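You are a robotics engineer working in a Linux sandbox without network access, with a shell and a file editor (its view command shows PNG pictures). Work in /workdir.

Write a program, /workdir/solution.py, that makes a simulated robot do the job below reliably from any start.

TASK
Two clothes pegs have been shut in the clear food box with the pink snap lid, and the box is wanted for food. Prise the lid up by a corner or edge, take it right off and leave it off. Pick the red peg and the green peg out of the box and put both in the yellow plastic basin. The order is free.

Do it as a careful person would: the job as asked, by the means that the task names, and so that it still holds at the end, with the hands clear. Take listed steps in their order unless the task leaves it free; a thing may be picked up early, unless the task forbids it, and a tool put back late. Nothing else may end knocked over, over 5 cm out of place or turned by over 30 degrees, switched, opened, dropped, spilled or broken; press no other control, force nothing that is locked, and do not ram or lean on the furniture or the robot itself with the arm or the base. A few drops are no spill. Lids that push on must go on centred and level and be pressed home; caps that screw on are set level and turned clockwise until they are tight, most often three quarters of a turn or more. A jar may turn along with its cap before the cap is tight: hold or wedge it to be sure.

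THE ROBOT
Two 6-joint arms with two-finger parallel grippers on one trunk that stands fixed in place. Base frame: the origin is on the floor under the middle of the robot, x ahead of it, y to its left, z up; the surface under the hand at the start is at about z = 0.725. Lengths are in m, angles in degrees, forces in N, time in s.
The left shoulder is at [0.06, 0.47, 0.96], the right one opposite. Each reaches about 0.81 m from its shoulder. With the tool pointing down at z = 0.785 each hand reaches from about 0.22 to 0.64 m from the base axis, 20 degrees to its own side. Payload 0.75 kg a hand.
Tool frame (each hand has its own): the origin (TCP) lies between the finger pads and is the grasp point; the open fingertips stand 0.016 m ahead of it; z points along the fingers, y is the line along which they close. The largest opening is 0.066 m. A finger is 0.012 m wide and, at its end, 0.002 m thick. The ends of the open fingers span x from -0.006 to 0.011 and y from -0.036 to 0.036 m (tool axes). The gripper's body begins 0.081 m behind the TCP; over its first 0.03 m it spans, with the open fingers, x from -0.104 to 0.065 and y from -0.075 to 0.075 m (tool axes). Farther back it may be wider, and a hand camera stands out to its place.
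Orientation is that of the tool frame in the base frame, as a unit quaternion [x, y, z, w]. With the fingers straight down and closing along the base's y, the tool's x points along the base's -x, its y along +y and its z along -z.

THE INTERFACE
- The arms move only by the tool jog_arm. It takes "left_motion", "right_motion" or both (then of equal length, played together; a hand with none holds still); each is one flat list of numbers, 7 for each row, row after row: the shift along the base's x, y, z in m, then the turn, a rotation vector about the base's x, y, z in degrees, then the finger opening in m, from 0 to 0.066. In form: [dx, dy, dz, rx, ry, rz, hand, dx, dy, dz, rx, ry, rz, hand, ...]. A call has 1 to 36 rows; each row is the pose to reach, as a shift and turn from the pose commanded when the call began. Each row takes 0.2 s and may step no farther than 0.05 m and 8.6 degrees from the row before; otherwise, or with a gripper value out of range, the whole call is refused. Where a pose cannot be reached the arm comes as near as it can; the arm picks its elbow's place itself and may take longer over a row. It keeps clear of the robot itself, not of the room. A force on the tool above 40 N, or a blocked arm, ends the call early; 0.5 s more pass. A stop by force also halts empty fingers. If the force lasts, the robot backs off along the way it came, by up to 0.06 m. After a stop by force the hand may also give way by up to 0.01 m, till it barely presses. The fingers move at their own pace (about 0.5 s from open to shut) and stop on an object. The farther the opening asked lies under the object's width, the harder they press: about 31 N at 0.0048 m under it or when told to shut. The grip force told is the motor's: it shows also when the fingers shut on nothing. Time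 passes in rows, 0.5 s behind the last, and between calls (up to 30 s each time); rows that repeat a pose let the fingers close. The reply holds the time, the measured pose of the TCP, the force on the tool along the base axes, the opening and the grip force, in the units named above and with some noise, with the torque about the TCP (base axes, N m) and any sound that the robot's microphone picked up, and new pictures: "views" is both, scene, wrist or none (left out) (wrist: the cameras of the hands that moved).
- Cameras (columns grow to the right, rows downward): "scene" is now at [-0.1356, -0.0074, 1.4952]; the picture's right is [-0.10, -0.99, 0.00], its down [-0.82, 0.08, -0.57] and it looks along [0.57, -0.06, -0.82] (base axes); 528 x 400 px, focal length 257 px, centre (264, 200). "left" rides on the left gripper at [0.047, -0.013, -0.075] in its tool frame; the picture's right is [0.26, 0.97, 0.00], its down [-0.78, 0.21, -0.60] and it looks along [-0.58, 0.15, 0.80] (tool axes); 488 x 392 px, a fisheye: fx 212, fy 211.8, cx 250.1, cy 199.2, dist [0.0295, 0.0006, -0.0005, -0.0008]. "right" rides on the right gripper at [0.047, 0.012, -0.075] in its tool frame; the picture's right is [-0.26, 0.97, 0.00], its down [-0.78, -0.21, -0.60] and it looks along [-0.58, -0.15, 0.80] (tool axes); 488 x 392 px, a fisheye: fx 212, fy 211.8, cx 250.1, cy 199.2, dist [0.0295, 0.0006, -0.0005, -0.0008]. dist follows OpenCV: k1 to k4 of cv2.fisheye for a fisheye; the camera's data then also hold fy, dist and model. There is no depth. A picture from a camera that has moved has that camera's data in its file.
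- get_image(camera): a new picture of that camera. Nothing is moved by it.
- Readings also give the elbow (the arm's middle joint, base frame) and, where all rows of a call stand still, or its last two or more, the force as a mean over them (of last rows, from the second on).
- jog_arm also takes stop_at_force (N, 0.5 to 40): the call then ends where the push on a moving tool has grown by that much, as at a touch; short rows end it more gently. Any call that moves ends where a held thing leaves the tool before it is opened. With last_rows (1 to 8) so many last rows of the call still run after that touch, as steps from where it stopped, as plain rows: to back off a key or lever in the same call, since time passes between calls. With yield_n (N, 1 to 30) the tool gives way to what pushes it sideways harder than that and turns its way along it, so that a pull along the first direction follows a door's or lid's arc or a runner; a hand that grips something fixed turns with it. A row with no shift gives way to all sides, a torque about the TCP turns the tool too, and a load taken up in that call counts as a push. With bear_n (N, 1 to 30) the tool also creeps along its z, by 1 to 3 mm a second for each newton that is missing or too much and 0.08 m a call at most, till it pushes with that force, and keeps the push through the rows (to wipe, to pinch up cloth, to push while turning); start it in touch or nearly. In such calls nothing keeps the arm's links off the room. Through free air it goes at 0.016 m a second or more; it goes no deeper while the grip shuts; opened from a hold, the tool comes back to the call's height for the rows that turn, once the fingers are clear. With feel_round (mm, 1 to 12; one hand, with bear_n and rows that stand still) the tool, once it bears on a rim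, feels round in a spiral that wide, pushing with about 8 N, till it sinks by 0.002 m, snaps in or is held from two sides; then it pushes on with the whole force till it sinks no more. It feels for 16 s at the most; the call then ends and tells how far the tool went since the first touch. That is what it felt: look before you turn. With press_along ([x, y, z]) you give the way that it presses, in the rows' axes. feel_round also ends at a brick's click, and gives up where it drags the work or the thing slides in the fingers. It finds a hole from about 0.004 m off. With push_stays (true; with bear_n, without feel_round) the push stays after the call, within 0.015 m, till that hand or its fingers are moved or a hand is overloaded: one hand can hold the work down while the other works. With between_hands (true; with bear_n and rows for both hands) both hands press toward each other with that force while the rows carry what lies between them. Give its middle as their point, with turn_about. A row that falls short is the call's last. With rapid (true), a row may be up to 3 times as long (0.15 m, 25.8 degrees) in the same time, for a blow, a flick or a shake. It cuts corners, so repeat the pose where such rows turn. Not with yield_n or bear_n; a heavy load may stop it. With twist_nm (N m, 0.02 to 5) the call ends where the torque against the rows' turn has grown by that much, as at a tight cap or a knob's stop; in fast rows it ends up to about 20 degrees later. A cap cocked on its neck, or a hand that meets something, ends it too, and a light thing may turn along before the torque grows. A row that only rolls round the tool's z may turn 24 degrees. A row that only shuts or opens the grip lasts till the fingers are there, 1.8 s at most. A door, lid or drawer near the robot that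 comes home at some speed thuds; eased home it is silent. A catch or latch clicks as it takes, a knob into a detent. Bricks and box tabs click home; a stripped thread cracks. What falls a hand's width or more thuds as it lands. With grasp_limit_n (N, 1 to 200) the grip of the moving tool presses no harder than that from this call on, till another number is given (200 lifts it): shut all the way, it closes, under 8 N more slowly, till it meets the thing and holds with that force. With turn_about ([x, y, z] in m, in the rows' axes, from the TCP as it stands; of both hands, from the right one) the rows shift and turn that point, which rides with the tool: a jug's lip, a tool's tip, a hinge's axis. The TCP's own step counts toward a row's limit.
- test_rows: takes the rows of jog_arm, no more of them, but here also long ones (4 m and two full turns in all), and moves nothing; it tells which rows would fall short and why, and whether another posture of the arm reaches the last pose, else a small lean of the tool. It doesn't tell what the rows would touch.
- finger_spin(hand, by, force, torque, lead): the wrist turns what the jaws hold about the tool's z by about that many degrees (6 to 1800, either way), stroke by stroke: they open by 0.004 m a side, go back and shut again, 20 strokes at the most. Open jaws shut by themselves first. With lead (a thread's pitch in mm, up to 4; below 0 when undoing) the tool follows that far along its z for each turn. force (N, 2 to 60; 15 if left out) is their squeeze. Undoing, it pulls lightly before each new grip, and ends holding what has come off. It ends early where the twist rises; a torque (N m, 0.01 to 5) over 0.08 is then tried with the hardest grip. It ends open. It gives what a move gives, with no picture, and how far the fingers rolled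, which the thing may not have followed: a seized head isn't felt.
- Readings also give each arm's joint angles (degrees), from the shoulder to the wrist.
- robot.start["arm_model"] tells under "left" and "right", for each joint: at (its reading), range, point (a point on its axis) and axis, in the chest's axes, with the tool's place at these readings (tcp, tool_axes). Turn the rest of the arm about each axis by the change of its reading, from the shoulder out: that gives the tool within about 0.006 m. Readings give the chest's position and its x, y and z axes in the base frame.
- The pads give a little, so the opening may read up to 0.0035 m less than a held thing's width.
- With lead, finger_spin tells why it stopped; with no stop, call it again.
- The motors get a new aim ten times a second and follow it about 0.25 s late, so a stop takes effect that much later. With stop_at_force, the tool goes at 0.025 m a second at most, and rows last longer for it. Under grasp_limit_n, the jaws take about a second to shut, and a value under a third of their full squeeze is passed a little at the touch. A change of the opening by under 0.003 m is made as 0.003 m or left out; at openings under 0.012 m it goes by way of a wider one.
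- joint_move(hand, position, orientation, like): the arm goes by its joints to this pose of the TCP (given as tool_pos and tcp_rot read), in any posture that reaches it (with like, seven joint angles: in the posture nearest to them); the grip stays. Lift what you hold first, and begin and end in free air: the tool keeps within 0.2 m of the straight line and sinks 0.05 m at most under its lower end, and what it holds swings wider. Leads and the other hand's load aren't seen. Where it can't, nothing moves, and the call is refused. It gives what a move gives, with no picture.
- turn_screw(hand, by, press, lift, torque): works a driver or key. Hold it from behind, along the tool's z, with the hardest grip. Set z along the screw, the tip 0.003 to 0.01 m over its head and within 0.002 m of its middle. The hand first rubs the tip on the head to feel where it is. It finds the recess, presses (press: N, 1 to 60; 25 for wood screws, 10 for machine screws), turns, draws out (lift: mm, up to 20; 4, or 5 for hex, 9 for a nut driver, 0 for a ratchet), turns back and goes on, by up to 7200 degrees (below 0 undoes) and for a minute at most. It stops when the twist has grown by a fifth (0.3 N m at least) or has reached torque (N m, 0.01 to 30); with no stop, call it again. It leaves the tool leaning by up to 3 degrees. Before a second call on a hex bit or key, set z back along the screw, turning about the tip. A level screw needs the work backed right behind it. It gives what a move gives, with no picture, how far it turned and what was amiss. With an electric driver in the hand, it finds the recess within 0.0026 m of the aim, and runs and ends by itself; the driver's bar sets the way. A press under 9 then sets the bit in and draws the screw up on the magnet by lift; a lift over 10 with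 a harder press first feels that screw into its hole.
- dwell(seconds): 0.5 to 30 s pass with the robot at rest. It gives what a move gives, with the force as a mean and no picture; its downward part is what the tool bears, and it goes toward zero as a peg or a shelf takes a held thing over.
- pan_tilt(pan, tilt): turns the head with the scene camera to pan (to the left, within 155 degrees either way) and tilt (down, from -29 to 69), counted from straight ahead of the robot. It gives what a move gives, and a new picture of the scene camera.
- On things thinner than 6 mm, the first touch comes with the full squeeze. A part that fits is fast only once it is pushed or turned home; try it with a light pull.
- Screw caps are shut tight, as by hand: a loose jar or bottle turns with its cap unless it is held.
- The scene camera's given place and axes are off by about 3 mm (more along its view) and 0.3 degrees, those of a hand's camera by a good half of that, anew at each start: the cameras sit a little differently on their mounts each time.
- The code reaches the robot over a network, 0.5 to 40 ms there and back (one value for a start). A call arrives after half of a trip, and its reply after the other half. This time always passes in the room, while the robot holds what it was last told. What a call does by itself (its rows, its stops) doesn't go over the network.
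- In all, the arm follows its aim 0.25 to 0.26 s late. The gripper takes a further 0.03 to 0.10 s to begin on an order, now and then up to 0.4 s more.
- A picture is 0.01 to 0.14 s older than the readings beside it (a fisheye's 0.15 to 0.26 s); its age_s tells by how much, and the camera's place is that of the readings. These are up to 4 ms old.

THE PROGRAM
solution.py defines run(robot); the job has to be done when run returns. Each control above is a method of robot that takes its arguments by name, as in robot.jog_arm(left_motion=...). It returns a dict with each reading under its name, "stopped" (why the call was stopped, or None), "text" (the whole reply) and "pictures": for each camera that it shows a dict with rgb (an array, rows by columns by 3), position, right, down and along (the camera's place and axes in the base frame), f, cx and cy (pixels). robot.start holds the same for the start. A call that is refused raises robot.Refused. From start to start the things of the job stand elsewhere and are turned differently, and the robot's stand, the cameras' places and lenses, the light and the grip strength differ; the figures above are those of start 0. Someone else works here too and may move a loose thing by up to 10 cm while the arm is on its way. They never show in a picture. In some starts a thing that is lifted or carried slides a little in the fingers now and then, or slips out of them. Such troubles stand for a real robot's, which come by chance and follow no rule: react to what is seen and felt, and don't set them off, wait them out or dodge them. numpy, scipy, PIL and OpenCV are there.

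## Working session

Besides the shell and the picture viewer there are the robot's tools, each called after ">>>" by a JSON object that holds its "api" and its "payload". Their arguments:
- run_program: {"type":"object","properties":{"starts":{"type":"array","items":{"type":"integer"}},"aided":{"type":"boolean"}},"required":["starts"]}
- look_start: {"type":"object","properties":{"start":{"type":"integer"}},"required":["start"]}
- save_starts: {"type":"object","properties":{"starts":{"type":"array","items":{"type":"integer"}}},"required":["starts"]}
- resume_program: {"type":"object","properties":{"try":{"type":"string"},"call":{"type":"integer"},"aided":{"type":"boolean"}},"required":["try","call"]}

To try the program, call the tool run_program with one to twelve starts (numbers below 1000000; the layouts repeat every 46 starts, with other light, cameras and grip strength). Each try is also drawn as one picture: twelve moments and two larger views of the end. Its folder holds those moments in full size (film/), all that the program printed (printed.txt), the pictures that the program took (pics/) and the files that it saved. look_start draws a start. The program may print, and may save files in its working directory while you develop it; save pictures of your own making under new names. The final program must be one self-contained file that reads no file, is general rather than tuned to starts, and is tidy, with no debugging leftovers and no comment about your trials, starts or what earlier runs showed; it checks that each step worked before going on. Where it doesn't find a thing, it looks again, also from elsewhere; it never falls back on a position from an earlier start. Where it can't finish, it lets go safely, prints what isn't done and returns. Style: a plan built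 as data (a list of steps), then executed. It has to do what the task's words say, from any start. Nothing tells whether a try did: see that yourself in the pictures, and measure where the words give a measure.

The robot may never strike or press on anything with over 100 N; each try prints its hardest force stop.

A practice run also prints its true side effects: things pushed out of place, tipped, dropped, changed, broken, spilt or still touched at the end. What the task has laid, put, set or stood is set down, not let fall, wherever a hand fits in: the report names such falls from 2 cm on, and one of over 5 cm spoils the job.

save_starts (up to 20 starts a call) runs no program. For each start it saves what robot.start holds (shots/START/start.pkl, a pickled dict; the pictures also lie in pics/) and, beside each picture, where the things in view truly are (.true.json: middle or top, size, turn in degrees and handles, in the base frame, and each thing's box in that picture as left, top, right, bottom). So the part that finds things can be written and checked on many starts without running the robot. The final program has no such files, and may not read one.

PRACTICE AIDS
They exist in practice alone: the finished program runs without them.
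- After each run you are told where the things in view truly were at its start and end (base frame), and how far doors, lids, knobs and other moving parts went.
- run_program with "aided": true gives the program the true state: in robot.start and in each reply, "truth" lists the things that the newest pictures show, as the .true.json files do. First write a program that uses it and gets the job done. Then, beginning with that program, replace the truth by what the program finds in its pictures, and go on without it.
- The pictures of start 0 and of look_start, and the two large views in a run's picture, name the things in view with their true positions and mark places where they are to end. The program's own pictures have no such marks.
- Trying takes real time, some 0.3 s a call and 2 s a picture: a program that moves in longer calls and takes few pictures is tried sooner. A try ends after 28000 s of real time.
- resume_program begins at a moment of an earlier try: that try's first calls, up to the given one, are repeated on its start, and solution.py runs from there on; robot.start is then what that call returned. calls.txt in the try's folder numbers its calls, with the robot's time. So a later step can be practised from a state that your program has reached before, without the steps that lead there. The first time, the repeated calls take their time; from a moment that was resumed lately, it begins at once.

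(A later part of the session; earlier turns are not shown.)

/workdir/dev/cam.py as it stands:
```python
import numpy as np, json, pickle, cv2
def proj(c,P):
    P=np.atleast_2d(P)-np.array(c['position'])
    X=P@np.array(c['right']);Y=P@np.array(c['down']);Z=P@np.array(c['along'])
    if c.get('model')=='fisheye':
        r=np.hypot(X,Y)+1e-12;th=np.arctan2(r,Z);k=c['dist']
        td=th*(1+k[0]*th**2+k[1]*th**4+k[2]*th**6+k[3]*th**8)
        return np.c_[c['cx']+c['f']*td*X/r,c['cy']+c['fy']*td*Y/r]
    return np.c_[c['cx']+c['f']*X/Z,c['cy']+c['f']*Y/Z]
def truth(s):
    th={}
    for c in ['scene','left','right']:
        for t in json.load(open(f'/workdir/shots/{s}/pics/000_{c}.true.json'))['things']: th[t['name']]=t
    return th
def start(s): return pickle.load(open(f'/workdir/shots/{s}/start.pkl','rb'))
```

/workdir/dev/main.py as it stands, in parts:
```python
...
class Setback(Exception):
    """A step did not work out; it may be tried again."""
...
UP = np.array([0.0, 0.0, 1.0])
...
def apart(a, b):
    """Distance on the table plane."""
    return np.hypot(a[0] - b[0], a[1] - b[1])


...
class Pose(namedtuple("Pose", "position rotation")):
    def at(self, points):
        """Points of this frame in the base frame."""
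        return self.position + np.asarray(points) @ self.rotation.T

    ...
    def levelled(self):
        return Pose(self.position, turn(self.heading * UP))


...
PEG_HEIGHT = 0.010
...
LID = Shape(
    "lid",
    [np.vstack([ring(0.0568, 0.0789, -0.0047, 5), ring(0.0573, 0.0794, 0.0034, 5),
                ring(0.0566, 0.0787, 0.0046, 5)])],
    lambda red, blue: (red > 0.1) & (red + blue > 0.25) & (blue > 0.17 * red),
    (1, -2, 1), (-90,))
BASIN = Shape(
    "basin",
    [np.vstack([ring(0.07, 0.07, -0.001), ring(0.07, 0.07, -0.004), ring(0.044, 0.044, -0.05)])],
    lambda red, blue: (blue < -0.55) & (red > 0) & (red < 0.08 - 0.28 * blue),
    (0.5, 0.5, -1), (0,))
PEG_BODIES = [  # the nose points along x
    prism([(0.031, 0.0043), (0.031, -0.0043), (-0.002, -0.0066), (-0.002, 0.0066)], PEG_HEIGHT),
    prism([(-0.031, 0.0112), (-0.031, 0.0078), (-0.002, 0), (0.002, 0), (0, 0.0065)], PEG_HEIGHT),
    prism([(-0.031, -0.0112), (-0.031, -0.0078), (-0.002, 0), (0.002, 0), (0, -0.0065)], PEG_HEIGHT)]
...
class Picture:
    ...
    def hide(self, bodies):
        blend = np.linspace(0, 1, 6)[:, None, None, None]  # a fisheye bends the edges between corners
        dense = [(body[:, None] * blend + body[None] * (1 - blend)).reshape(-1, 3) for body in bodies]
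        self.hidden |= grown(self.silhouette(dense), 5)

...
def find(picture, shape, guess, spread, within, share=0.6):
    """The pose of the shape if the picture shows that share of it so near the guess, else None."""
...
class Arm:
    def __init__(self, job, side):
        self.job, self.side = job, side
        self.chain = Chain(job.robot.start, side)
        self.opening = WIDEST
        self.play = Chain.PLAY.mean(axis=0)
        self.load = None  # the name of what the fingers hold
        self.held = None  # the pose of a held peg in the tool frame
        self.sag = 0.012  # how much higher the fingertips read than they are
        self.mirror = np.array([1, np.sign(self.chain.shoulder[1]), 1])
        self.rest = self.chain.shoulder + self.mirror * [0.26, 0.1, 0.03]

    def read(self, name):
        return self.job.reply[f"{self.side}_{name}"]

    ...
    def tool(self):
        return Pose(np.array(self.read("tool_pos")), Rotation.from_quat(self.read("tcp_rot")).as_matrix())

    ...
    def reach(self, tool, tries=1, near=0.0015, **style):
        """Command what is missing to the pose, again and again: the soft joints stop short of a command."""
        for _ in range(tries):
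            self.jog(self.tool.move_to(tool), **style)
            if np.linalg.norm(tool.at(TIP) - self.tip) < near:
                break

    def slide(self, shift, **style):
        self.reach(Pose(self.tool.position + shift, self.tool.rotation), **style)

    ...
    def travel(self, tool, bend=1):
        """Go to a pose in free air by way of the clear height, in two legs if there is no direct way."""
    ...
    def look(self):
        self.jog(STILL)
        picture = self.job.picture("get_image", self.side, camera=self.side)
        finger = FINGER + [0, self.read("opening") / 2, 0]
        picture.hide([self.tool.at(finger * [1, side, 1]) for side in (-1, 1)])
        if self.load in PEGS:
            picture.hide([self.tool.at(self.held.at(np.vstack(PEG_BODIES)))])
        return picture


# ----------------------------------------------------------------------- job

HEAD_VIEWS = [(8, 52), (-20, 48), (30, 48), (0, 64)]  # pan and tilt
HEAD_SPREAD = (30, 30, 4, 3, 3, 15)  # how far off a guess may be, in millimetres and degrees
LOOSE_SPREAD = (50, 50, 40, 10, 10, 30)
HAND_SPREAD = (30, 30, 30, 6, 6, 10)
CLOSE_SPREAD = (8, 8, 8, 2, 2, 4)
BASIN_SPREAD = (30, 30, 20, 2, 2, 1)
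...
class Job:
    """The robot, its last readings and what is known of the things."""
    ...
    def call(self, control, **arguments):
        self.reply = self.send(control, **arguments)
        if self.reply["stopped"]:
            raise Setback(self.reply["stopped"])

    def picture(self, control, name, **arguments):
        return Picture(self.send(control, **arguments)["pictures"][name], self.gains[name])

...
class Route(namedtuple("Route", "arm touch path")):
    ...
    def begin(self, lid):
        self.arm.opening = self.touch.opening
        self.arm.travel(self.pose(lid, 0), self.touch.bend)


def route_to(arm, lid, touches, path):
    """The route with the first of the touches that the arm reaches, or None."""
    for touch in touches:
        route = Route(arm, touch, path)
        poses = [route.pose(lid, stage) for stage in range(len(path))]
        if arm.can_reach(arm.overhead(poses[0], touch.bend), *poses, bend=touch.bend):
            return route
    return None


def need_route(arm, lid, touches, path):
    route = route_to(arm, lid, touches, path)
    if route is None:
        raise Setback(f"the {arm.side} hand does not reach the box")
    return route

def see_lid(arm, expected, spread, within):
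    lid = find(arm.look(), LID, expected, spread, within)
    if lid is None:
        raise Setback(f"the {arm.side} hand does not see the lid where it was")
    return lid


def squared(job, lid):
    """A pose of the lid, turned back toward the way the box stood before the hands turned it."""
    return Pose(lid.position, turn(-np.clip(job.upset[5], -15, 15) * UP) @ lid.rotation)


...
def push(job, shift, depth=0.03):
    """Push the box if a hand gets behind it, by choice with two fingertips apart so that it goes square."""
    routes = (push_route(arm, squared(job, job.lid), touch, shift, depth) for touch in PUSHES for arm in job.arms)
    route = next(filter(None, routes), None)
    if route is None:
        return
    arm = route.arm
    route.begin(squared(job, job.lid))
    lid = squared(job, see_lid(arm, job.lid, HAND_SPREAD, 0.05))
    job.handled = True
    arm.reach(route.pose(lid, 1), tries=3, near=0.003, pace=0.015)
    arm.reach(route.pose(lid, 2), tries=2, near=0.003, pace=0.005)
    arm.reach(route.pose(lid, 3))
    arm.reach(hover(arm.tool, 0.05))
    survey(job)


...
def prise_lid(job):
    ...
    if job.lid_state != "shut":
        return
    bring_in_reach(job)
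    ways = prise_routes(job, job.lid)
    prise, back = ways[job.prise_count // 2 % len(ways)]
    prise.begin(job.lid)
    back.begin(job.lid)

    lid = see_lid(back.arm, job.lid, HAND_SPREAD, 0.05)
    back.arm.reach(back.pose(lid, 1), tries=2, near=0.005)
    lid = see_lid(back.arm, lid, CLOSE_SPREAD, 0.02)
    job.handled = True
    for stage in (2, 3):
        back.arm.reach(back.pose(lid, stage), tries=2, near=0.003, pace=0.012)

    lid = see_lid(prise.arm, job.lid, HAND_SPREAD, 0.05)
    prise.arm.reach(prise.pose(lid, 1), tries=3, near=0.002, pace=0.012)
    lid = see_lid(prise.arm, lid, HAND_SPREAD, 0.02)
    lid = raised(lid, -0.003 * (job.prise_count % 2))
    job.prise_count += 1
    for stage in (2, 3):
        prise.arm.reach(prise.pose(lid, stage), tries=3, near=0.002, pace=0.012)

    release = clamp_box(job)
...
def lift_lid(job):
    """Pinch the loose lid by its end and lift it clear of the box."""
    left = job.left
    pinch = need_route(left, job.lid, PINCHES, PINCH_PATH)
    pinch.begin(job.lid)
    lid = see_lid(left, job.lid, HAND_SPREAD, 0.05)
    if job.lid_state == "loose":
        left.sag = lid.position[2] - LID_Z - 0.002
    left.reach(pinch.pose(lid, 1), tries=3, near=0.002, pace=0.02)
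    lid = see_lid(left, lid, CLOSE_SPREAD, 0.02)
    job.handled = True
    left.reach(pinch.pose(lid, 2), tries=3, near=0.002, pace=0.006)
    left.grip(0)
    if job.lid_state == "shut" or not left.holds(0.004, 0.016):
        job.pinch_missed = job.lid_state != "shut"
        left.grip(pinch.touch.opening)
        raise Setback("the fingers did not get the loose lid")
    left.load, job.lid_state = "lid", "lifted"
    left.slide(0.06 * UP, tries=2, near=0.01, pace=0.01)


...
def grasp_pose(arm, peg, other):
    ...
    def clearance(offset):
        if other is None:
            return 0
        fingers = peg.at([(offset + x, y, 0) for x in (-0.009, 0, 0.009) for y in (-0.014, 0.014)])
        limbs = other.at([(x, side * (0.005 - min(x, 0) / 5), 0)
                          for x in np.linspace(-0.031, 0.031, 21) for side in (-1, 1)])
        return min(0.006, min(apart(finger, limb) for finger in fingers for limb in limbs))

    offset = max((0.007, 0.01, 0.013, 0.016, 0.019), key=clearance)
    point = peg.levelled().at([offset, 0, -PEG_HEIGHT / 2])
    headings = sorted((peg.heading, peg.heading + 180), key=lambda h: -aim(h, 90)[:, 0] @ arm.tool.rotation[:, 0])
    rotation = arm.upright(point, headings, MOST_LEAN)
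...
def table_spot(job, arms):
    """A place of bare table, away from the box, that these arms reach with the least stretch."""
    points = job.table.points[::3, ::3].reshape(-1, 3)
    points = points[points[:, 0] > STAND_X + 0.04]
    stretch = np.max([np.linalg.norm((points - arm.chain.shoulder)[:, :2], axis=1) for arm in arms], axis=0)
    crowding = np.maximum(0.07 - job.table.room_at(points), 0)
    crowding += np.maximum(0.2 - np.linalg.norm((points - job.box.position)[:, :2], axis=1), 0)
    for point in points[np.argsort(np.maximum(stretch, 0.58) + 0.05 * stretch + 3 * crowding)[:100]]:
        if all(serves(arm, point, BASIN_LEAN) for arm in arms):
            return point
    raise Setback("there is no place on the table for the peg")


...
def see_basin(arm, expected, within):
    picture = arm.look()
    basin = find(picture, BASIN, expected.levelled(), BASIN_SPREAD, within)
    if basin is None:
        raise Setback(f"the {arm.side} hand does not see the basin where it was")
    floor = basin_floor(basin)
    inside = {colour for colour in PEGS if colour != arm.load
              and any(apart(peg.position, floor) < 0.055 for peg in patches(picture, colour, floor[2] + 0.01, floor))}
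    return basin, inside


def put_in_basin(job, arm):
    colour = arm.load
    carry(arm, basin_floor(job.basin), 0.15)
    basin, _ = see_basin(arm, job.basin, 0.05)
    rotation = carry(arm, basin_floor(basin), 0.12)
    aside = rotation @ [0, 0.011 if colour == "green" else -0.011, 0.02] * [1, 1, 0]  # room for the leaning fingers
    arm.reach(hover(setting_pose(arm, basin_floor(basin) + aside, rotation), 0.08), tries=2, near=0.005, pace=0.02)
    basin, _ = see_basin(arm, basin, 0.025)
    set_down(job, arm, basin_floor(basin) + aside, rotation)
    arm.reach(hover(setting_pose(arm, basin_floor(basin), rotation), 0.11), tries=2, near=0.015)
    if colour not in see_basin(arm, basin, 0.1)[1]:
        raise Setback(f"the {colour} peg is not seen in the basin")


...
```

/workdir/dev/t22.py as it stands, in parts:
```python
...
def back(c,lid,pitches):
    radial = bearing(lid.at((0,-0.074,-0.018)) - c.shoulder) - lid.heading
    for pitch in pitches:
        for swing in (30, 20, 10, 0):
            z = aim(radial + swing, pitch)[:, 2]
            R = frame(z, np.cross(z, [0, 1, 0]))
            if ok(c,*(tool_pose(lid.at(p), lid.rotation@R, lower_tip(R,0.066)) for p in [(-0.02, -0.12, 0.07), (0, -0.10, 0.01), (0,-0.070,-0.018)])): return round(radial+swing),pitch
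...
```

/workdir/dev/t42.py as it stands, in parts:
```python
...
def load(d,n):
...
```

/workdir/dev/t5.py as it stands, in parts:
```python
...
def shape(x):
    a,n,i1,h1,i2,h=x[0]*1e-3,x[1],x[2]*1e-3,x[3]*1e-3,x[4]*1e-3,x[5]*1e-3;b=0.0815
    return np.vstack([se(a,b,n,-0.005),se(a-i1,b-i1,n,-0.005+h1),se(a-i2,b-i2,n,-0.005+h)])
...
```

```bash
cd /workdir; python3 - <<'E'
s=open('/workdir/dev/main.py').read()
def rep(a,b,n=1):
    global s
    assert s.count(a)==n,(a,s.count(a))
    s=s.replace(a,b)
rep("""        self.sag = 0.012  # how much higher the fingertips read than they are
""","""        self.sag = 0.012  # how much higher the fingertips read than they are
        self.doubt = 0.05  # a thing seen farther than this from where the head saw it is taken to have been moved
""")
rep("""            picture.hide([self.tool.at(self.held.at(np.vstack(PEG_BODIES)))])
        return picture
""","""            picture.hide([self.tool.at(self.held.at(np.vstack(PEG_BODIES)))])
        return picture

    def see(self, picture, shape, expected, spread, within):
        pose = find(picture, shape, expected, spread, within)
        if pose is None:
            self.doubt = min(self.doubt + 0.02, 0.09)  # it may be this arm's readings that are off
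            raise Setback(f"the {self.side} hand does not see the {shape.name} where it was")
        return pose
""")
rep("""        self.arm.travel(self.pose(lid, 0), self.touch.bend)

""","""        self.arm.travel(self.pose(lid, 0), self.touch.bend)

    def sight(self, expected):
        \"\"\"Where the hand sees the lid from the start of the route, if need be from higher up.

        The fingers may hide much of a lid that is far off, so the hand then moves over and looks anew.
        \"\"\"
        arm = self.arm
        lid = find(arm.look(), LID, expected, HAND_SPREAD, arm.doubt)
        if lid is None:
            arm.slide(0.04 * UP)
            lid = see_lid(arm, expected, HAND_SPREAD, arm.doubt)
        elif np.linalg.norm(lid.position - expected.position) < 0.035:
            return lid
        arm.reach(self.pose(lid, 0), tries=2, near=0.005)
        return see_lid(arm, lid, HAND_SPREAD, 0.04)

""")
rep("""    lid = find(arm.look(), LID, expected, spread, within)
    if lid is None:
        raise Setback(f"the {arm.side} hand does not see the lid where it was")
    return lid
""","""    return arm.see(arm.look(), LID, expected, spread, within)
""")
rep("lid = squared(job, see_lid(arm, job.lid, HAND_SPREAD, 0.05))","lid = squared(job, route.sight(job.lid))")
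rep("lid = see_lid(back.arm, job.lid, HAND_SPREAD, 0.05)","lid = back.sight(job.lid)")
rep("lid = see_lid(prise.arm, job.lid, HAND_SPREAD, 0.05)","lid = prise.sight(job.lid)")
rep("lid = see_lid(left, job.lid, HAND_SPREAD, 0.05)","lid = pinch.sight(job.lid)")
rep("""    basin = find(picture, BASIN, expected.levelled(), BASIN_SPREAD, within)
    if basin is None:
        raise Setback(f"the {arm.side} hand does not see the basin where it was")
""","""    basin = arm.see(picture, BASIN, expected.levelled(), BASIN_SPREAD, within)
""")
rep("see_basin(arm, job.basin, 0.05)","see_basin(arm, job.basin, arm.doubt)",2)
open('/workdir/dev/main.py','w').write(s)
E
grep -n "see_lid" dev/main.py; sed -n '/PIC #1[4-9]/,$p' runs/088_start215/log.txt | cut -c1-200 | grep -n -E "PIC|FIND|put the|take the" | head -70
```

```text
727:            lid = see_lid(arm, expected, HAND_SPREAD, arm.doubt)
731:        return see_lid(arm, lid, HAND_SPREAD, 0.04)
751:def see_lid(arm, expected, spread, within):
872:    lid = see_lid(back.arm, lid, CLOSE_SPREAD, 0.02)
879:    lid = see_lid(prise.arm, lid, HAND_SPREAD, 0.02)
955:    lid = see_lid(left, lid, CLOSE_SPREAD, 0.02)
1:  PIC #14 left box [458, 211, 789] 92 0 | basin [441, -134, 751] 108 0 | peg [473, 227, 769] 90 0 | lid [444, 218, 821] 102 5 | peg [651, 418, 730] 90 0
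2:   FIND #14 lid ([473, 236, 825], [-4.2, -2.3, 18.4], 'moved', [29, 21, 6]) 0.0
6:  PIC #15 left box [458, 211, 789] 92 0 | peg [450, 206, 769] 91 0 | basin [441, -134, 751] 108 0 | peg [473, 227, 769] 90 0 | lid [444, 218, 821] 102 5 | peg [651, 418, 730] 90 0
7:   FIND #15 lid ([474, 238, 823], [-3.7, -1.9, 17.8], 'moved', [1, 2, -2]) 0.0
25:  PIC #16 scene box [459, 212, 789] 92 0 | peg [451, 207, 769] 91 0 | basin [441, -134, 751] 108 0 | peg [474, 228, 769] 90 0 | lid [420, 490, 730] 82 0
26:   FIND #16 basin ([432, -137, 780], [-10.7, 2.2, 176.2], 'moved', [-68, -137, 4]) 0.1
27:   FIND #16 lid ([406, 477, 749], [-1.4, 2.5, -9.3], 'moved', [-94, 477, -27]) 0.0
31:  PIC #17 left box [459, 212, 789] 92 0 | peg [451, 207, 769] 91 0 | basin [441, -134, 751] 108 0 | peg [474, 228, 769] 90 0 | lid [420, 490, 730] 82 0 | peg [651, 418, 730] 90 0
32:   FIND #17 green peg ([468, 229, 760], [0.3, 0.5, 6.2], 'moved', [23, 14, -11]) 0.2
33:   FIND #17 red peg ([447, 206, 761], [-0.7, 0.4, 7.3], 'moved', [-20, -24, 0]) 0.1
37:  PIC #18 left box [459, 212, 789] 92 0 | peg [451, 207, 769] 91 0 | basin [441, -134, 751] 108 0 | peg [474, 228, 769] 90 0 | peg [651, 418, 730] 90 0 | lid [420, 490, 730] 82 0
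38:   FIND #18 green peg ([471, 227, 764], [-0.1, 0.6, 6.8], 'moved', [3, -2, 4]) 0.1
39:   FIND #18 red peg ([450, 203, 765], [-3.3, 0.5, 7.5], 'moved', [3, -2, 5]) 0.2
42:  PIC #19 left box [459, 212, 789] 92 0 | peg [451, 207, 769] 91 0 | basin [441, -134, 751] 108 0 | peg [474, 228, 769] 90 0 | peg [651, 418, 730] 90 0 | lid [420, 490, 730] 82 0
43:   FIND #19 green peg ([473, 232, 764], [0.5, 0.2, 7.6], 'moved', [2, 5, 0]) 0.2
44:   FIND #19 red peg ([454, 208, 763], [-4.9, 0.7, 7.7], 'moved', [4, 4, -2]) 0.1
75:  PIC #20 right box [454, 207, 789] 91 0 | peg [349, -27, 745] 92 95 | basin [441, -134, 751] 108 0 | peg [354, 1, 730] 93 0 | lid [420, 490, 730] 82 0
76:   FIND #20 green peg ([355, 11, 730], [1.3, 0.2, 5.4], 'moved', [-5, 5, -4]) 0.6
77:   FIND #20 red peg ([353, -21, 733], [0.1, -0.0, -109.0], 'moved', [-2, -32, 3]) 0.6
82:  PIC #21 right box [454, 207, 789] 91 0 | peg [349, -27, 745] 92 95 | basin [441, -134, 751] 108 0 | peg [354, 1, 730] 93 0 | lid [420, 490, 730] 82 0
83:   FIND #21 green peg ([353, 9, 733], [-0.5, 0.3, 5.5], 'moved', [-2, -2, 3]) 0.4
84:   FIND #21 red peg ([353, -22, 733], [-0.9, -0.1, -109.6], 'moved', [-1, -2, 0]) 0.5
89:  PIC #22 right box [454, 207, 789] 91 0 | peg [345, -24, 736] 180 168 | basin [441, -134, 751] 108 0 | peg [349, 5, 730] 92 0 | lid [420, 490, 730] 82 0
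90:   FIND #22 green peg ([347, 14, 732], [1.2, -0.4, 3.9], 'moved', [-6, 4, -1]) 0.6
91:   FIND #22 red peg ([339, -21, 733], [-0.0, -0.6, -90.8], 'moved', [-13, 1, 0]) 1.0
106:  PIC #23 right box [454, 207, 789] 91 0 | peg [351, -33, 727] -93 90 | basin [441, -134, 751] 108 0 | peg [405, -159, 887] 93 6 | lid [420, 490, 730] 82 0
107:   FIND #23 basin ([433, -133, 796], [-1.2, 0.1, 176.6], 'moved', [1, 3, 16]) 0.1
111:  PIC #24 right box [454, 207, 789] 91 0 | peg [351, -33, 727] -93 90 | basin [441, -134, 751] 108 0 | peg [422, -135, 828] 92 6 | lid [420, 490, 730] 82 0
112:   FIND #24 basin ([435, -131, 790], [-2.7, -0.1, 176.5], 'moved', [1, 3, -6]) 0.1
129:  PIC #25 right box [454, 207, 789] 91 0 | peg [351, -33, 727] -93 90 | basin [439, -141, 751] 108 0 | peg [437, -133, 734] 91 0 | lid [420, 490, 730] 82 0
130:   FIND #25 basin ([433, -139, 793], [-1.7, 0.4, 176.6], 'moved', [-2, -8, 3]) 0.1
137:  PIC #26 left box [454, 207, 789] 91 0 | peg [351, -33, 727] -93 90 | basin [439, -141, 751] 108 0 | peg [437, -133, 734] 91 0 | lid [420, 490, 730] 82 0 | peg [651, 418, 730] 90 0
138:   FIND #26 red peg None 0.0
139:put the red peg in the basin: the left hand does not see the red peg where it was
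143:  PIC #27 scene box [454, 207, 789] 91 0 | peg [351, -33, 727] -93 90 | basin [439, -141, 751] 108 0 | peg [437, -133, 734] 91 0 | lid [420, 490, 730] 82 0
144:   FIND #27 basin ([429, -146, 780], [-10.7, 2.9, 176.0], 'moved', [-71, -146, 4]) 0.1
145:   FIND #27 lid ([406, 477, 748], [-1.2, 2.5, -9.2], 'moved', [-94, 477, -28]) 0.0
146:  PIC #28 scene box [454, 207, 789] 91 0 | peg [351, -33, 727] -93 90 | basin [439, -141, 751] 108 0 | peg [437, -133, 734] 91 0 | lid [420, 490, 730] 82 0
150:  PIC #29 right box [454, 207, 789] 91 0 | peg [351, -33, 727] -93 90 | basin [439, -141, 751] 108 0 | peg [437, -133, 734] 91 0 | lid [420, 490, 730] 82 0
151:   FIND #29 red peg ([353, -32, 740], [0.5, -0.1, -96.2], 'moved', [15, 2, -10]) 0.5
152:   FIND #29 green peg None 0.0
157:  PIC #30 right box [454, 207, 789] 91 0 | peg [351, -33, 727] -93 90 | basin [439, -141, 751] 108 0 | peg [437, -133, 734] 91 0 | lid [420, 490, 730] 82 0
158:   FIND #30 red peg ([352, -33, 742], [0.7, -0.3, -95.6], 'moved', [0, -1, 1]) 0.7
159:   FIND #30 green peg None 0.0
164:  PIC #31 right box [454, 207, 789] 91 0 | peg [351, -33, 727] -93 90 | basin [439, -141, 751] 108 0 | peg [437, -133, 734] 91 0 | lid [420, 490, 730] 82 0
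165:   FIND #31 red peg ([350, -33, 741], [0.9, -0.5, -92.7], 'moved', [-3, 0, 0]) 0.6
166:   FIND #31 green peg None 0.0
187:  PIC #32 right box [454, 207, 789] 91 0 | peg [414, -171, 880] -121 93 | basin [439, -141, 751] 108 0 | peg [437, -133, 734] 91 0 | lid [420, 490, 730] 82 0
188:   FIND #32 basin ([435, -149, 795], [-1.5, 0.9, 176.4], 'moved', [6, -4, 15]) 0.1
192:  PIC #33 right box [454, 207, 789] 91 0 | peg [442, -158, 826] -126 93 | basin [439, -141, 751] 108 0 | peg [437, -133, 734] 91 0 | lid [420, 490, 730] 82 0
193:   FIND #33 basin ([437, -149, 790], [-1.7, 0.8, 176.4], 'moved', [2, 1, -5]) 0.1
210:  PIC #34 right box [454, 207, 789] 91 0 | peg [462, -148, 738] -88 86 | basin [440, -141, 751] 108 0 | peg [440, -132, 734] 91 0 | lid [420, 490, 730] 82 0
211:   FIND #34 basin ([436, -149, 792], [-1.9, 4.7, 176.3], 'moved', [-1, 0, 2]) 0.1
216:  PIC #35 right box [454, 207, 789] 91 0 | peg [462, -148, 738] -88 86 | basin [440, -141, 751] 108 0 | peg [440, -132, 734] 91 0 | lid [420, 490, 730] 82 0
217:   FIND #35 basin ([430, -139, 794], [-1.3, 0.1, 176.4], 'moved', [1, 7, 14]) 0.0
```

```bash
cd /workdir; sed -n '/PIC #19/,/PIC #23/p' runs/088_start215/log.txt | cut -c1-160; python3 dev/ov2.py runs/088_start215 /tmp/a.png 2 2 18:130,30,400,260 19:130,30,400,260 20:130,30,400,260 22:130,30,400,260; tail -20 runs/088_start215/printed.txt | cut -c1-300
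```

```text
  PIC #19 left box [459, 212, 789] 92 0 | peg [451, 207, 769] 91 0 | basin [441, -134, 751] 108 0 | peg [474, 228, 769] 90 0 | peg [651, 418, 730] 90 0 | lid [4
   FIND #19 green peg ([473, 232, 764], [0.5, 0.2, 7.6], 'moved', [2, 5, 0]) 0.2
   FIND #19 red peg ([454, 208, 763], [-4.9, 0.7, 7.7], 'moved', [4, 4, -2]) 0.1
[172.4] pick_peg<move_peg l [0, 3, 16] -> [485, 234, 781] F [16, -9, -6] 0.0257 q   
[173.3] pick_peg<move_peg l [0, 0, 2] -> [485, 234, 784] F [16, -11, -6] 0.0257 q   
[174.6] sink<pick_peg l [-3, 2, -30] -> [489, 235, 776] F [-5, 2, 8] 0.0254 q   
[175.6] slide<sink l [0, 0, -4] -> [492, 236, 775] F [-8, 6, 10] 0.0257 q   
[176.5] slide<sink l [0, 0, -4] -> [489, 237, 765] F [-1, 0, 7] 0.0257 q   
[177.4] slide<sink l [-2, 1, -9] -> [490, 236, 765] F [2, 0, 16] 0.0259 q   
[178.3] slide<sink l [0, 0, -4] -> [491, 236, 765] F [-5, 4, 21] 0.0259 q   
[179.3] slide<sink l [2, -1, 7] -> [491, 236, 765] F [-6, 4, 13] 0.0259 q   
[180.8] grip<pick_peg l [0, 0, 0] -> [492, 236, 765] F [-6, 4, 12] 0.0115 q   
[182.3] slide<rise l [3, -2, 35] -> [484, 240, 772] F [0, 0, -9] 0.0113 q   
[183.7] slide<rise l [7, -4, 18] -> [490, 236, 788] F [-2, 2, -8] 0.0113 q   
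[185.4] rise<pick_peg l [-18, 5, 60] -> [480, 237, 852] F [9, -4, -7] 0.0113 q   
[188.2] carry<put_on_table l [-122, -217, -8] -> [358, 21, 858] F [-11, 17, -1] 0.0113 q   
[189.3] set_down<put_on_table l [15, -14, -1] -> [371, 5, 857] F [-12, 19, -1] 0.0113 q   
[191.4] set_down<put_on_table l [0, 5, -106] -> [371, 7, 757] F [3, -5, 5] 0.0113 q   
[192.9] sink<set_down l [2, 0, -22] -> [372, 7, 734] F [1, -4, 5] 0.0113 q   
[193.9] slide<sink l [0, 0, -5] -> [372, 8, 729] F [0, -2, 5] 0.0113 q   
[194.8] slide<sink l [0, 0, -5] -> [372, 8, 729] F [-5, 6, 12] 0.0113 q   
[195.7] slide<sink l [0, 0, -4] -> [372, 8, 729] F [-9, 12, 18] 0.0113 q   
[196.7] slide<sink l [1, -2, 13] -> [373, 8, 729] F [1, -3, 5] 0.0113 q   
[198.2] grip<set_down l [0, 0, 0] -> [373, 5, 730] F [7, -12, 5] 0.024 q   
[199.7] slide<rise l [1, -2, 33] -> [372, 10, 741] F [8, -14, -8] 0.0242 q   
[200.8] slide<rise l [0, -4, 13] -> [373, 8, 754] F [7, -9, -9] 0.0242 q   
[202.2] rise<set_down l [-6, 4, 34] -> [371, 9, 790] F [12, -17, -6] 0.0242 q   
[203.7] travel<park l [2, -2, 144] -> [373, 5, 928] F [-1, 1, -8] 0.0242 q   
[206.0] swing<travel l JM -> [319, 570, 968] F [13, 4, 1] 0.0242 q [-21, -12, 118, 0, 75, -21]  
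[206.9] travel<park l [-3, 0, 10] -> [317, 569, 977] F [13, 4, 2] 0.0242 q   
[209.2] swing<travel r JM -> [338, -14, 922] F [-11, -19, -3] 0.036 q [60, 31, 70, -4, 70, 53]  
[210.6] travel<go_over r [0, 2, -74] -> [342, -8, 855] F [4, 4, 6] 0.0259 q   
[211.5] look<pick_peg r [0, 0, 0] -> [341, -9, 854] F [3, 3, 6] 0.0259 q   
  PIC #20 right box [454, 207, 789] 91 0 | peg [349, -27, 745] 92 95 | basin [441, -134, 751] 108 0 | peg [354, 1, 730] 93 0 | lid [420, 490, 730] 82 0
   FIND #20 green peg ([355, 11, 730], [1.3, 0.2, 5.4], 'moved', [-5, 5, -4]) 0.6
   FIND #20 red peg ([353, -21, 733], [0.1, -0.0, -109.0], 'moved', [-2, -32, 3]) 0.6
[214.3] pick_peg<move_peg r [27, 22, -46] -> [363, 9, 801] F [-13, -19, 2] 0.0259 q   
[215.3] pick_peg<move_peg r [2, 3, 4] -> [367, 13, 805] F [-14, -22, 2] 0.0259 q   
[216.2] pick_peg<move_peg r [0, 1, 16] -> [367, 13, 806] F [10, 18, -2] 0.0259 q   
[217.1] look<pick_peg r [0, 0, 0] -> [367, 13, 806] F [9, 16, -3] 0.0259 q   
  PIC #21 right box [454, 207, 789] 91 0 | peg [349, -27, 745] 92 95 | basin [441, -134, 751] 108 0 | peg [354, 1, 730] 93 0 | lid [420, 490, 730] 82 0
   FIND #21 green peg ([353, 9, 733], [-0.5, 0.3, 5.5], 'moved', [-2, -2, 3]) 0.4
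   FIND #21 red peg ([353, -22, 733], [-0.9, -0.1, -109.6], 'moved', [-1, -2, 0]) 0.5
[219.6] pick_peg<move_peg r [-8, -9, -73] -> [362, 8, 758] F [-2, -5, 7] 0.0259 q   
[220.5] pick_peg<move_peg r [1, 3, -5] -> [361, 9, 751] F [-12, -18, 8] 0.0259 q   
[221.5] pick_peg<move_peg r [2, 1, 2] -> [364, 10, 752] F [-12, -20, 7] 0.0262 q   
[222.4] look<pick_peg r [0, 0, 0] -> [362, 8, 746] F [-11, -19, 3] 0.0259 q   
  PIC #22 right box [454, 207, 789] 91 0 | peg [345, -24, 736] 180 168 | basin [441, -134, 751] 108 0 | peg [349, 5, 730] 92 0 | lid [420, 490, 730] 82 0
   FIND #22 green peg ([347, 14, 732], [1.2, -0.4, 3.9], 'moved', [-6, 4, -1]) 0.6
   FIND #22 red peg ([339, -21, 733], [-0.0, -0.6, -90.8], 'moved', [-13, 1, 0]) 1.0
[225.0] pick_peg<move_peg r [2, 8, 7] -> [364, 15, 752] F [-11, -20, 4] 0.0259 q   
[226.3] sink<pick_peg r [-2, -2, -24] -> [362, 14, 732] F [-3, -7, 6] 0.0259 q   
[227.3] slide<sink r [-1, -1, -8] -> [362, 14, 729] F [-4, -9, 11] 0.0264 q   
[228.2] slide<sink r [0, 0, -4] -> [362, 14, 729] F [-10, -17, 16] 0.0269 q   
[229.1] slide<sink r [0, 0, -4] -> [362, 14, 729] F [-14, -24, 21] 0.0271 q   
[230.1] slide<sink r [1, 2, 15] -> [362, 14, 729] F [-13, -22, 8] 0.0266 q   
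[231.6] grip<pick_peg r [0, 0, 0] -> [362, 14, 729] F [-4, -8, 4] 0.012 q   
[233.1] slide<rise r [1, 1, 29] -> [359, 10, 733] F [4, 7, -9] 0.012 q   
[234.4] slide<rise r [2, 2, 19] -> [361, 13, 753] F [2, 4, -9] 0.012 q   
[236.2] rise<pick_peg r [-12, -6, 64] -> [353, 13, 820] F [12, 19, -7] 0.012 q   
[237.3] slide<carry r [2, 3, 63] -> [353, 15, 879] F [-3, -3, -8] 0.012 q   
[239.6] carry<put_in_basin r [66, -165, -1] -> [419, -146, 891] F [15, 16, 0] 0.012 q   
[240.5] carry<put_in_basin r [-2, -3, -22] -> [420, -150, 886] F [6, 5, 5] 0.012 q   
[241.5] look<see_basin r [0, 0, 0] -> [420, -151, 885] F [6, 4, 5] 0.012 q   
  PIC #23 right box [454, 207, 789] 91 0 | peg [351, -33, 727] -93 90 | basin [441, -134, 751] 108 0 | peg [405, -159, 887] 93 6 | lid [420, 490, 730] 82 0
take the lid off: the fingers did not get the loose lid
put the red peg in the basin: the left hand does not see the red peg where it was
Done: the lid is off and both pegs are in the basin.
```

View /tmp/a.png

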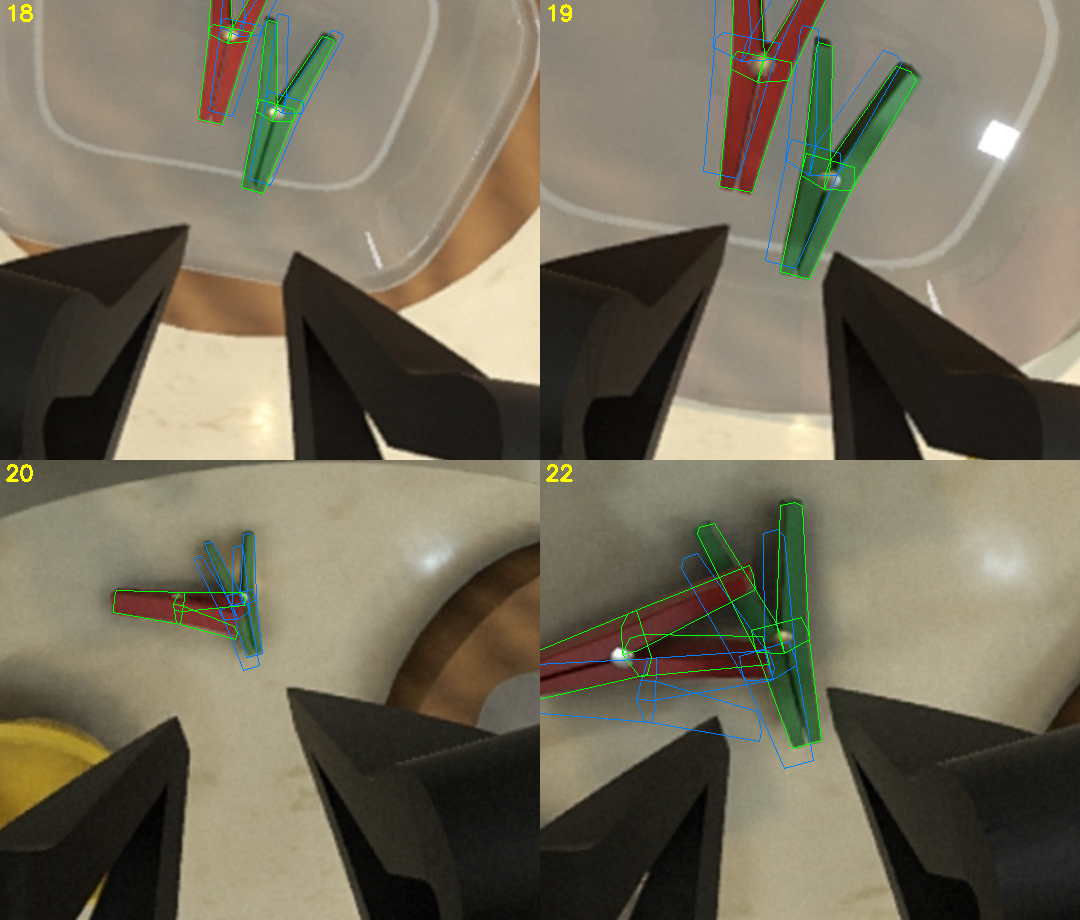

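```bash
cd /workdir; grep -n -E " 1(7[4-9]|8[0-9])\.[0-9]" runs/088_start215/calls.txt | cut -c1-120; cat dev/mk4.sh dev/h0.py; cat dev/h19.py
```

```text
128:128 174.6 s jog_arm
129:129 175.6 s jog_arm
130:130 176.5 s jog_arm
131:131 177.4 s jog_arm
132:132 178.3 s jog_arm
133:133 179.3 s jog_arm
134:134 180.8 s jog_arm
135:135 182.3 s jog_arm
136:136 183.7 s jog_arm
137:137 185.4 s jog_arm
138:138 188.2 s jog_arm
139:139 189.3 s jog_arm
cd /workdir; cat dev/main.py dev/wrap.py dev/h0.py dev/$1.py > solution.py

def tl(job):
    T = job.robot.get_image(camera='scene')['truth']
    return ''.join(f"{_mm(t['centre'])}{t['yaw']:.0f}/{t['tilt']}" for t in T if t['name'] == 'lid').replace(', ', ',') or '?'

def run(robot):
    job = Job(robot); job.lid_state = "loose"
    for step in (PLAN[0], PLAN[3]):
        print('  STEP', step.title, carry_out(job, step), job.upset)
```

```bash
cd /workdir; cat > dev/h20.py <<'E'

def run(robot):
    job = Job(robot); a = job.left; a.opening = 0.026
    def shot(): job.picture("get_image", "left", camera="left")
    shot()
    for m in ([0,0,0,0,0,0,0]*3, [0.003*k/3 if i==0 else -0.002*k/3 if i==1 else 0.035*k/3 if i==2 else 0 for k in (0,1,2,3) for i in range(7)],
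              [0.007*k/3 if i==0 else -0.004*k/3 if i==1 else 0.018*k/3 if i==2 else 0 for k in (0,1,2,3) for i in range(7)],
              [-0.018*k/4 if i==0 else 0.005*k/4 if i==1 else 0.06*k/4 if i==2 else 0 for k in (0,1,2,3,4) for i in range(7)]):
        job.call("jog_arm", left_motion=m); shot()
E
sh dev/mk4.sh h20
```

```text
(no output)
```

>>> {"api": "resume_program", "payload": {"try": "runs/088_start215", "call": 133, "aided": true}}

```text
start 215: the program ran to its end; ended at 185 s after 12 calls; force stops 0; side effects: peg is still touched; peg jaw is still touched; picture: runs/089_start215/film.png
truly, at the start (base frame, m): food box middle [0.45, 0.224, 0.789], turned 90.0 degrees; plastic basin middle [0.441, -0.134, 0.751], turned 108.0 degrees; lid middle [0.45, 0.224, 0.816], turned 90.0 degrees; round chopping board middle [0.47, 0.224, 0.742], turned 90.0 degrees; clothes peg middle [0.651, 0.418, 0.73], turned 90.0 degrees; clothes peg jaw middle [0.651, 0.429, 0.73], turned to -0.0 degrees (shut 0.0, open 26.0)
truly, at the end (base frame, m): food box middle [0.456, 0.209, 0.789], turned 91.0 degrees; clothes peg middle [0.447, 0.204, 0.769], turned 90.0 degrees; plastic basin middle [0.441, -0.134, 0.751], turned 108.0 degrees; clothes peg middle [0.464, 0.229, 0.858], turned 90.0 degrees; clothes peg jaw middle [0.464, 0.239, 0.858], turned to -0.0 degrees (shut 0.0, open 26.0); clothes peg jaw middle [0.447, 0.215, 0.769], turned to -0.0 degrees (shut 0.0, open 26.0); round chopping board middle [0.47, 0.224, 0.742], turned 90.0 degrees; lid middle [0.421, 0.489, 0.73], turned 81.0 degrees; tea cup middle [0.552, -0.569, 0.781], turned 90.0 degrees; tea cup middle [0.558, -0.645, 0.781], turned 90.0 degrees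; tea cup middle [0.623, -0.648, 0.781], turned 90.0 degrees; teapot lid middle [0.718, -0.616, 0.888], turned -120.0 degrees; tea tray middle [0.665, -0.5, 0.742], turned 87.0 degrees; stone pestle middle [0.634, -0.799, 0.8], turned 90.0 degrees; teapot middle [0.72, -0.613, 0.818], turned -120.0 degrees
truly, parts that move: clothes peg jaw turns from 0 (shut) to 26 (open) degrees: -0 at the start, -0 to -0 on the way, -0 at the end; clothes peg jaw turns from 0 (shut) to 26 (open) degrees: -0 at the start, -0 to -0 on the way, -0 at the end; clothes peg jaw turns from 0 (shut) to 26 (open) degrees: -0 at the start, -0 to -0 on the way, -0 at the end; clothes peg jaw turns from 0 (shut) to 26 (open) degrees: -0 at the start, -0 to -0 on the way, -0 at the end; clothes peg jaw turns from 0 (shut) to 26 (open) degrees: -0 at the start, -0 to -0 on the way, -0 at the end; clothes peg jaw turns from 0 (shut) to 26 (open) degrees: -0 at the start, -0 to -0 on the way, -0 at the end; clothes peg jaw turns from 0 (shut) to 26 (open) degrees: -0 at the start, -0 to -0 on the way, -0 at the end; clothes peg jaw turns from 0 (shut) to 26 (open) degrees: -0 at the start, -0 to -0 on the way, -0 at the end
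```

```bash
cd /workdir; cat > dev/h21.py <<'E'

def run(robot):
    job = Job(robot)
    job.picture("get_image", "left", camera="left")
E
sh dev/mk4.sh h21; cat > /tmp/m.py <<'E'
import pickle,sys,cv2,numpy as np
ims=[]
for a in sys.argv[1:]:
    d,n=a.split(':'); P=pickle.load(open(f'runs/{d}/p{int(n):02d}.pkl','rb'))
    ims.append(cv2.resize(P['pic']['rgb'][0:260,130:400],None,fx=1.8,fy=1.8,interpolation=cv2.INTER_CUBIC)[...,::-1])
while len(ims)%3: ims.append(0*ims[0])
cv2.imwrite('/tmp/a.png',np.vstack([np.hstack(ims[k:k+3]) for k in range(0,len(ims),3)]))
E
```

```text
(no output)
```

>>> {"api": "resume_program", "payload": {"try": "runs/088_start215", "call": 136, "aided": true}}

```text
start 215: the program ran to its end; ended at 184 s after 4 calls; force stops 0; side effects: peg is still touched; peg jaw is still touched; picture: runs/090_start215/film.png
truly, at the start (base frame, m): food box middle [0.45, 0.224, 0.789], turned 90.0 degrees; plastic basin middle [0.441, -0.134, 0.751], turned 108.0 degrees; lid middle [0.45, 0.224, 0.816], turned 90.0 degrees; round chopping board middle [0.47, 0.224, 0.742], turned 90.0 degrees; clothes peg middle [0.651, 0.418, 0.73], turned 90.0 degrees; clothes peg jaw middle [0.651, 0.429, 0.73], turned to -0.0 degrees (shut 0.0, open 26.0)
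truly, at the end (base frame, m): food box middle [0.457, 0.207, 0.789], turned 91.0 degrees; clothes peg middle [0.448, 0.202, 0.769], turned 90.0 degrees; plastic basin middle [0.441, -0.134, 0.751], turned 108.0 degrees; clothes peg middle [0.473, 0.226, 0.793], turned 89.0 degrees; clothes peg jaw middle [0.473, 0.237, 0.793], turned to -0.0 degrees (shut 0.0, open 26.0); clothes peg jaw middle [0.447, 0.213, 0.769], turned to -0.0 degrees (shut 0.0, open 26.0); round chopping board middle [0.47, 0.224, 0.742], turned 90.0 degrees; lid middle [0.421, 0.489, 0.73], turned 81.0 degrees; tea cup middle [0.552, -0.569, 0.781], turned 90.0 degrees; tea cup middle [0.558, -0.645, 0.781], turned 90.0 degrees; tea cup middle [0.623, -0.648, 0.781], turned 90.0 degrees; teapot lid middle [0.718, -0.616, 0.888], turned -120.0 degrees; tea tray middle [0.665, -0.5, 0.742], turned 87.0 degrees; stone pestle middle [0.634, -0.799, 0.8], turned 90.0 degrees; teapot middle [0.72, -0.613, 0.818], turned -120.0 degrees
truly, parts that move: clothes peg jaw turns from 0 (shut) to 26 (open) degrees: -0 at the start, -0 to -0 on the way, -0 at the end; clothes peg jaw turns from 0 (shut) to 26 (open) degrees: -0 at the start, -0 to -0 on the way, -0 at the end; clothes peg jaw turns from 0 (shut) to 26 (open) degrees: -0 at the start, -0 to -0 on the way, -0 at the end; clothes peg jaw turns from 0 (shut) to 26 (open) degrees: -0 at the start, -0 to -0 on the way, -0 at the end; clothes peg jaw turns from 0 (shut) to 26 (open) degrees: -0 at the start, -0 to -0 on the way, -0 at the end; clothes peg jaw turns from 0 (shut) to 26 (open) degrees: -0 at the start, -0 to -0 on the way, -0 at the end; clothes peg jaw turns from 0 (shut) to 26 (open) degrees: -0 at the start, -0 to -0 on the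 way, -0 at the end; clothes peg jaw turns from 0 (shut) to 26 (open) degrees: -0 at the start, -0 to -0 on the way, -0 at the end
```

```bash
cd /workdir; ls runs/088_start215/film; python3 /tmp/m.py 089_start215:1 089_start215:2 089_start215:3 089_start215:4 089_start215:5 090_start215:1
```

```text
00_0s.png
01_19s.png
02_43s.png
03_63s.png
04_83s.png
05_104s.png
06_137s.png
07_170s.png
08_211s.png
09_261s.png
10_295s.png
11_348s.png
```

View /tmp/a.png

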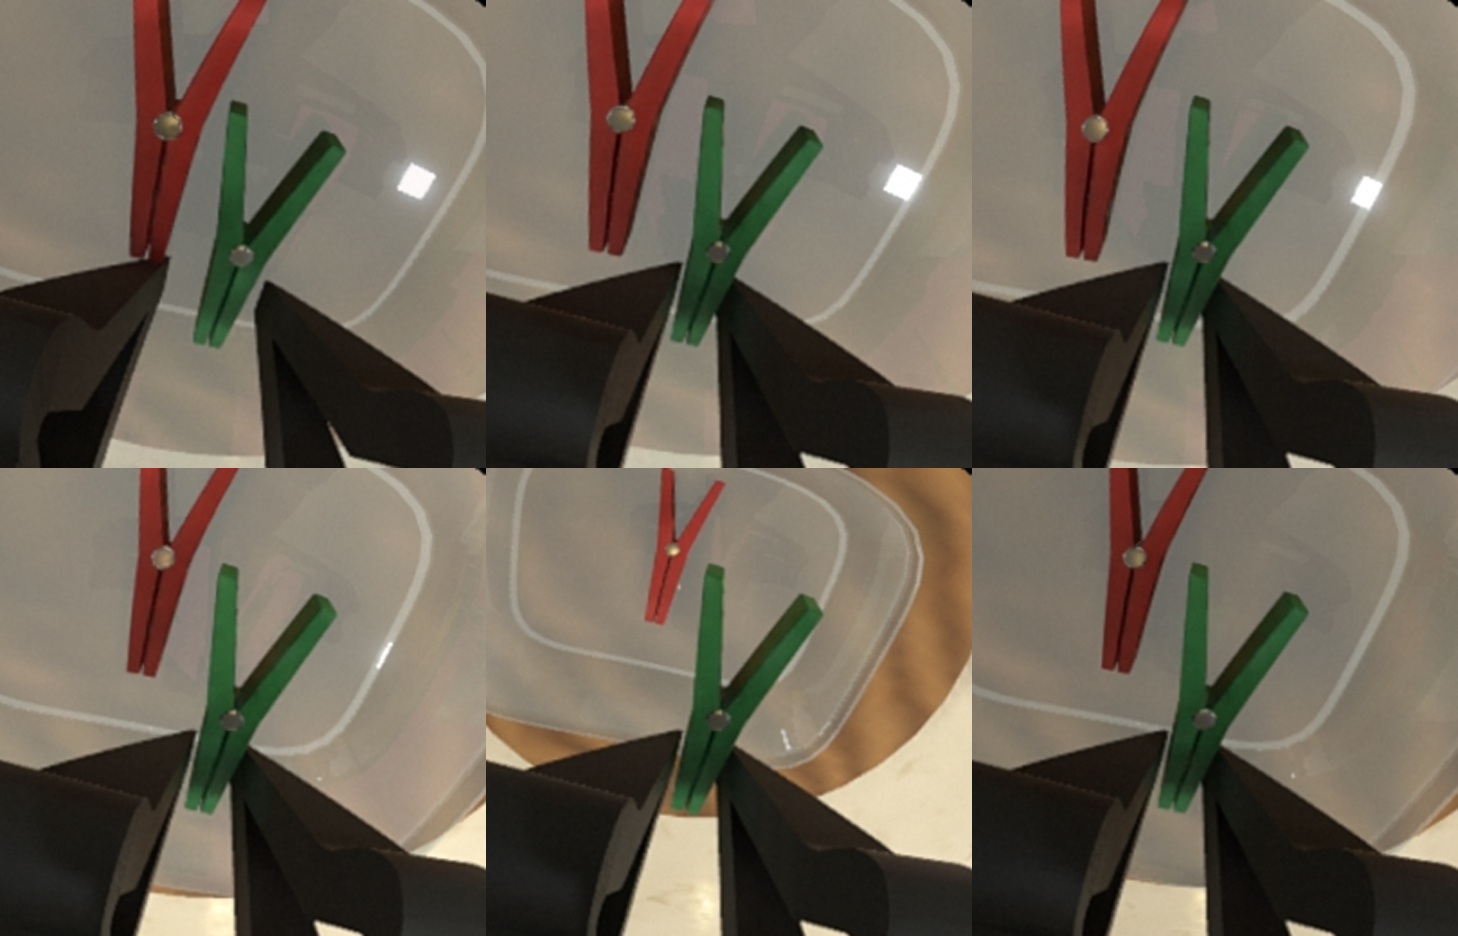

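```bash
cd /workdir; python3 - <<'E'
s=open('/workdir/dev/main.py').read()
def rep(a,b,n=1):
    global s
    assert s.count(a)==n,(a,s.count(a))
    s=s.replace(a,b)
rep("""        fingers = peg.at([(offset + x, y, 0) for x in (-0.009, 0, 0.009) for y in (-0.014, 0.014)])
""","""        fingers = peg.at([offset + (x, y, 0) for x in (-0.009, 0, 0.009) for y in (-0.014, 0.014)])
""")
rep("""        return min(0.006, min(apart(finger, limb) for finger in fingers for limb in limbs))

    offset = max((0.007, 0.01, 0.013, 0.016, 0.019), key=clearance)
    point = peg.levelled().at([offset, 0, -PEG_HEIGHT / 2])
""","""        return min(0.007, min(apart(finger, limb) for finger in fingers for limb in limbs))

    offsets = np.array([(x, y, 0) for x in (0.007, 0.01, 0.013, 0.016, 0.019) for y in (0, 0.002, -0.002)])
    point = peg.levelled().at(max(offsets, key=clearance) - PEG_HEIGHT / 2 * UP)
""")
rep("""    crowding += np.maximum(0.2 - np.linalg.norm((points - job.box.position)[:, :2], axis=1), 0)
""","""    for thing, berth in ((job.box, 0.2), (job.basin, 0.14)):
        crowding += np.maximum(berth - np.linalg.norm((points - thing.position)[:, :2], axis=1), 0)
""")
open('/workdir/dev/main.py','w').write(s)
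E
cat dev/t40.py | head -40; grep -n "arm.held" dev/main.py
```

```text
import sys,glob,pickle,time,numpy as np
sys.path.insert(0,'dev')
from main import *
from cam import truth,start
class R: Refused=RuntimeError
seen=set()
for d in sorted(glob.glob('runs/0[678]*'),reverse=True):
    S=int(d.split('start')[1])
    if S%46 in seen: continue
    try:
        P=[pickle.load(open(f,'rb')) for f in sorted(glob.glob(d+'/p??.pkl'))[:18]]
        P=[p for p in P if p['name']=='scene'][-1]
    except Exception as e: continue
    box=[t for t in P['truth'] if t['name']=='food box']
    if not box: continue
    seen.add(S%46)
    r=R(); r.start=start(S%46); job=Job(r)
    box=np.array(box[0]['centre'])
    pic=Picture(P['pic'],P['gains']); job.table=TableMap(pic,box); job.box=Pose(box,LEVEL)
    t=time.time()
    try: s=table_spot(job,job.arms)
    except Setback as e: print(d,e); continue
    t=time.time()-t
    s1=table_spot(job,[job.left])
    print(d[5:],S%46,box[:2],s[:2].round(3),job.table.room_at(s).round(3),round(apart(s,box),3),[next((m for m in range(12,48,3) if serves(a,s,m)),None) for a in job.arms],round(t,2),s1[:2].round(2))
1096:    arm.load, arm.held = colour, grasp.inverse().carry(peg)
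1104:    return tool_pose(point + rotation @ (TIP - arm.held.position) * [1, 1, 0], rotation)
1127:    job.pegs[arm.load], arm.load = arm.tool.carry(arm.held), None
```

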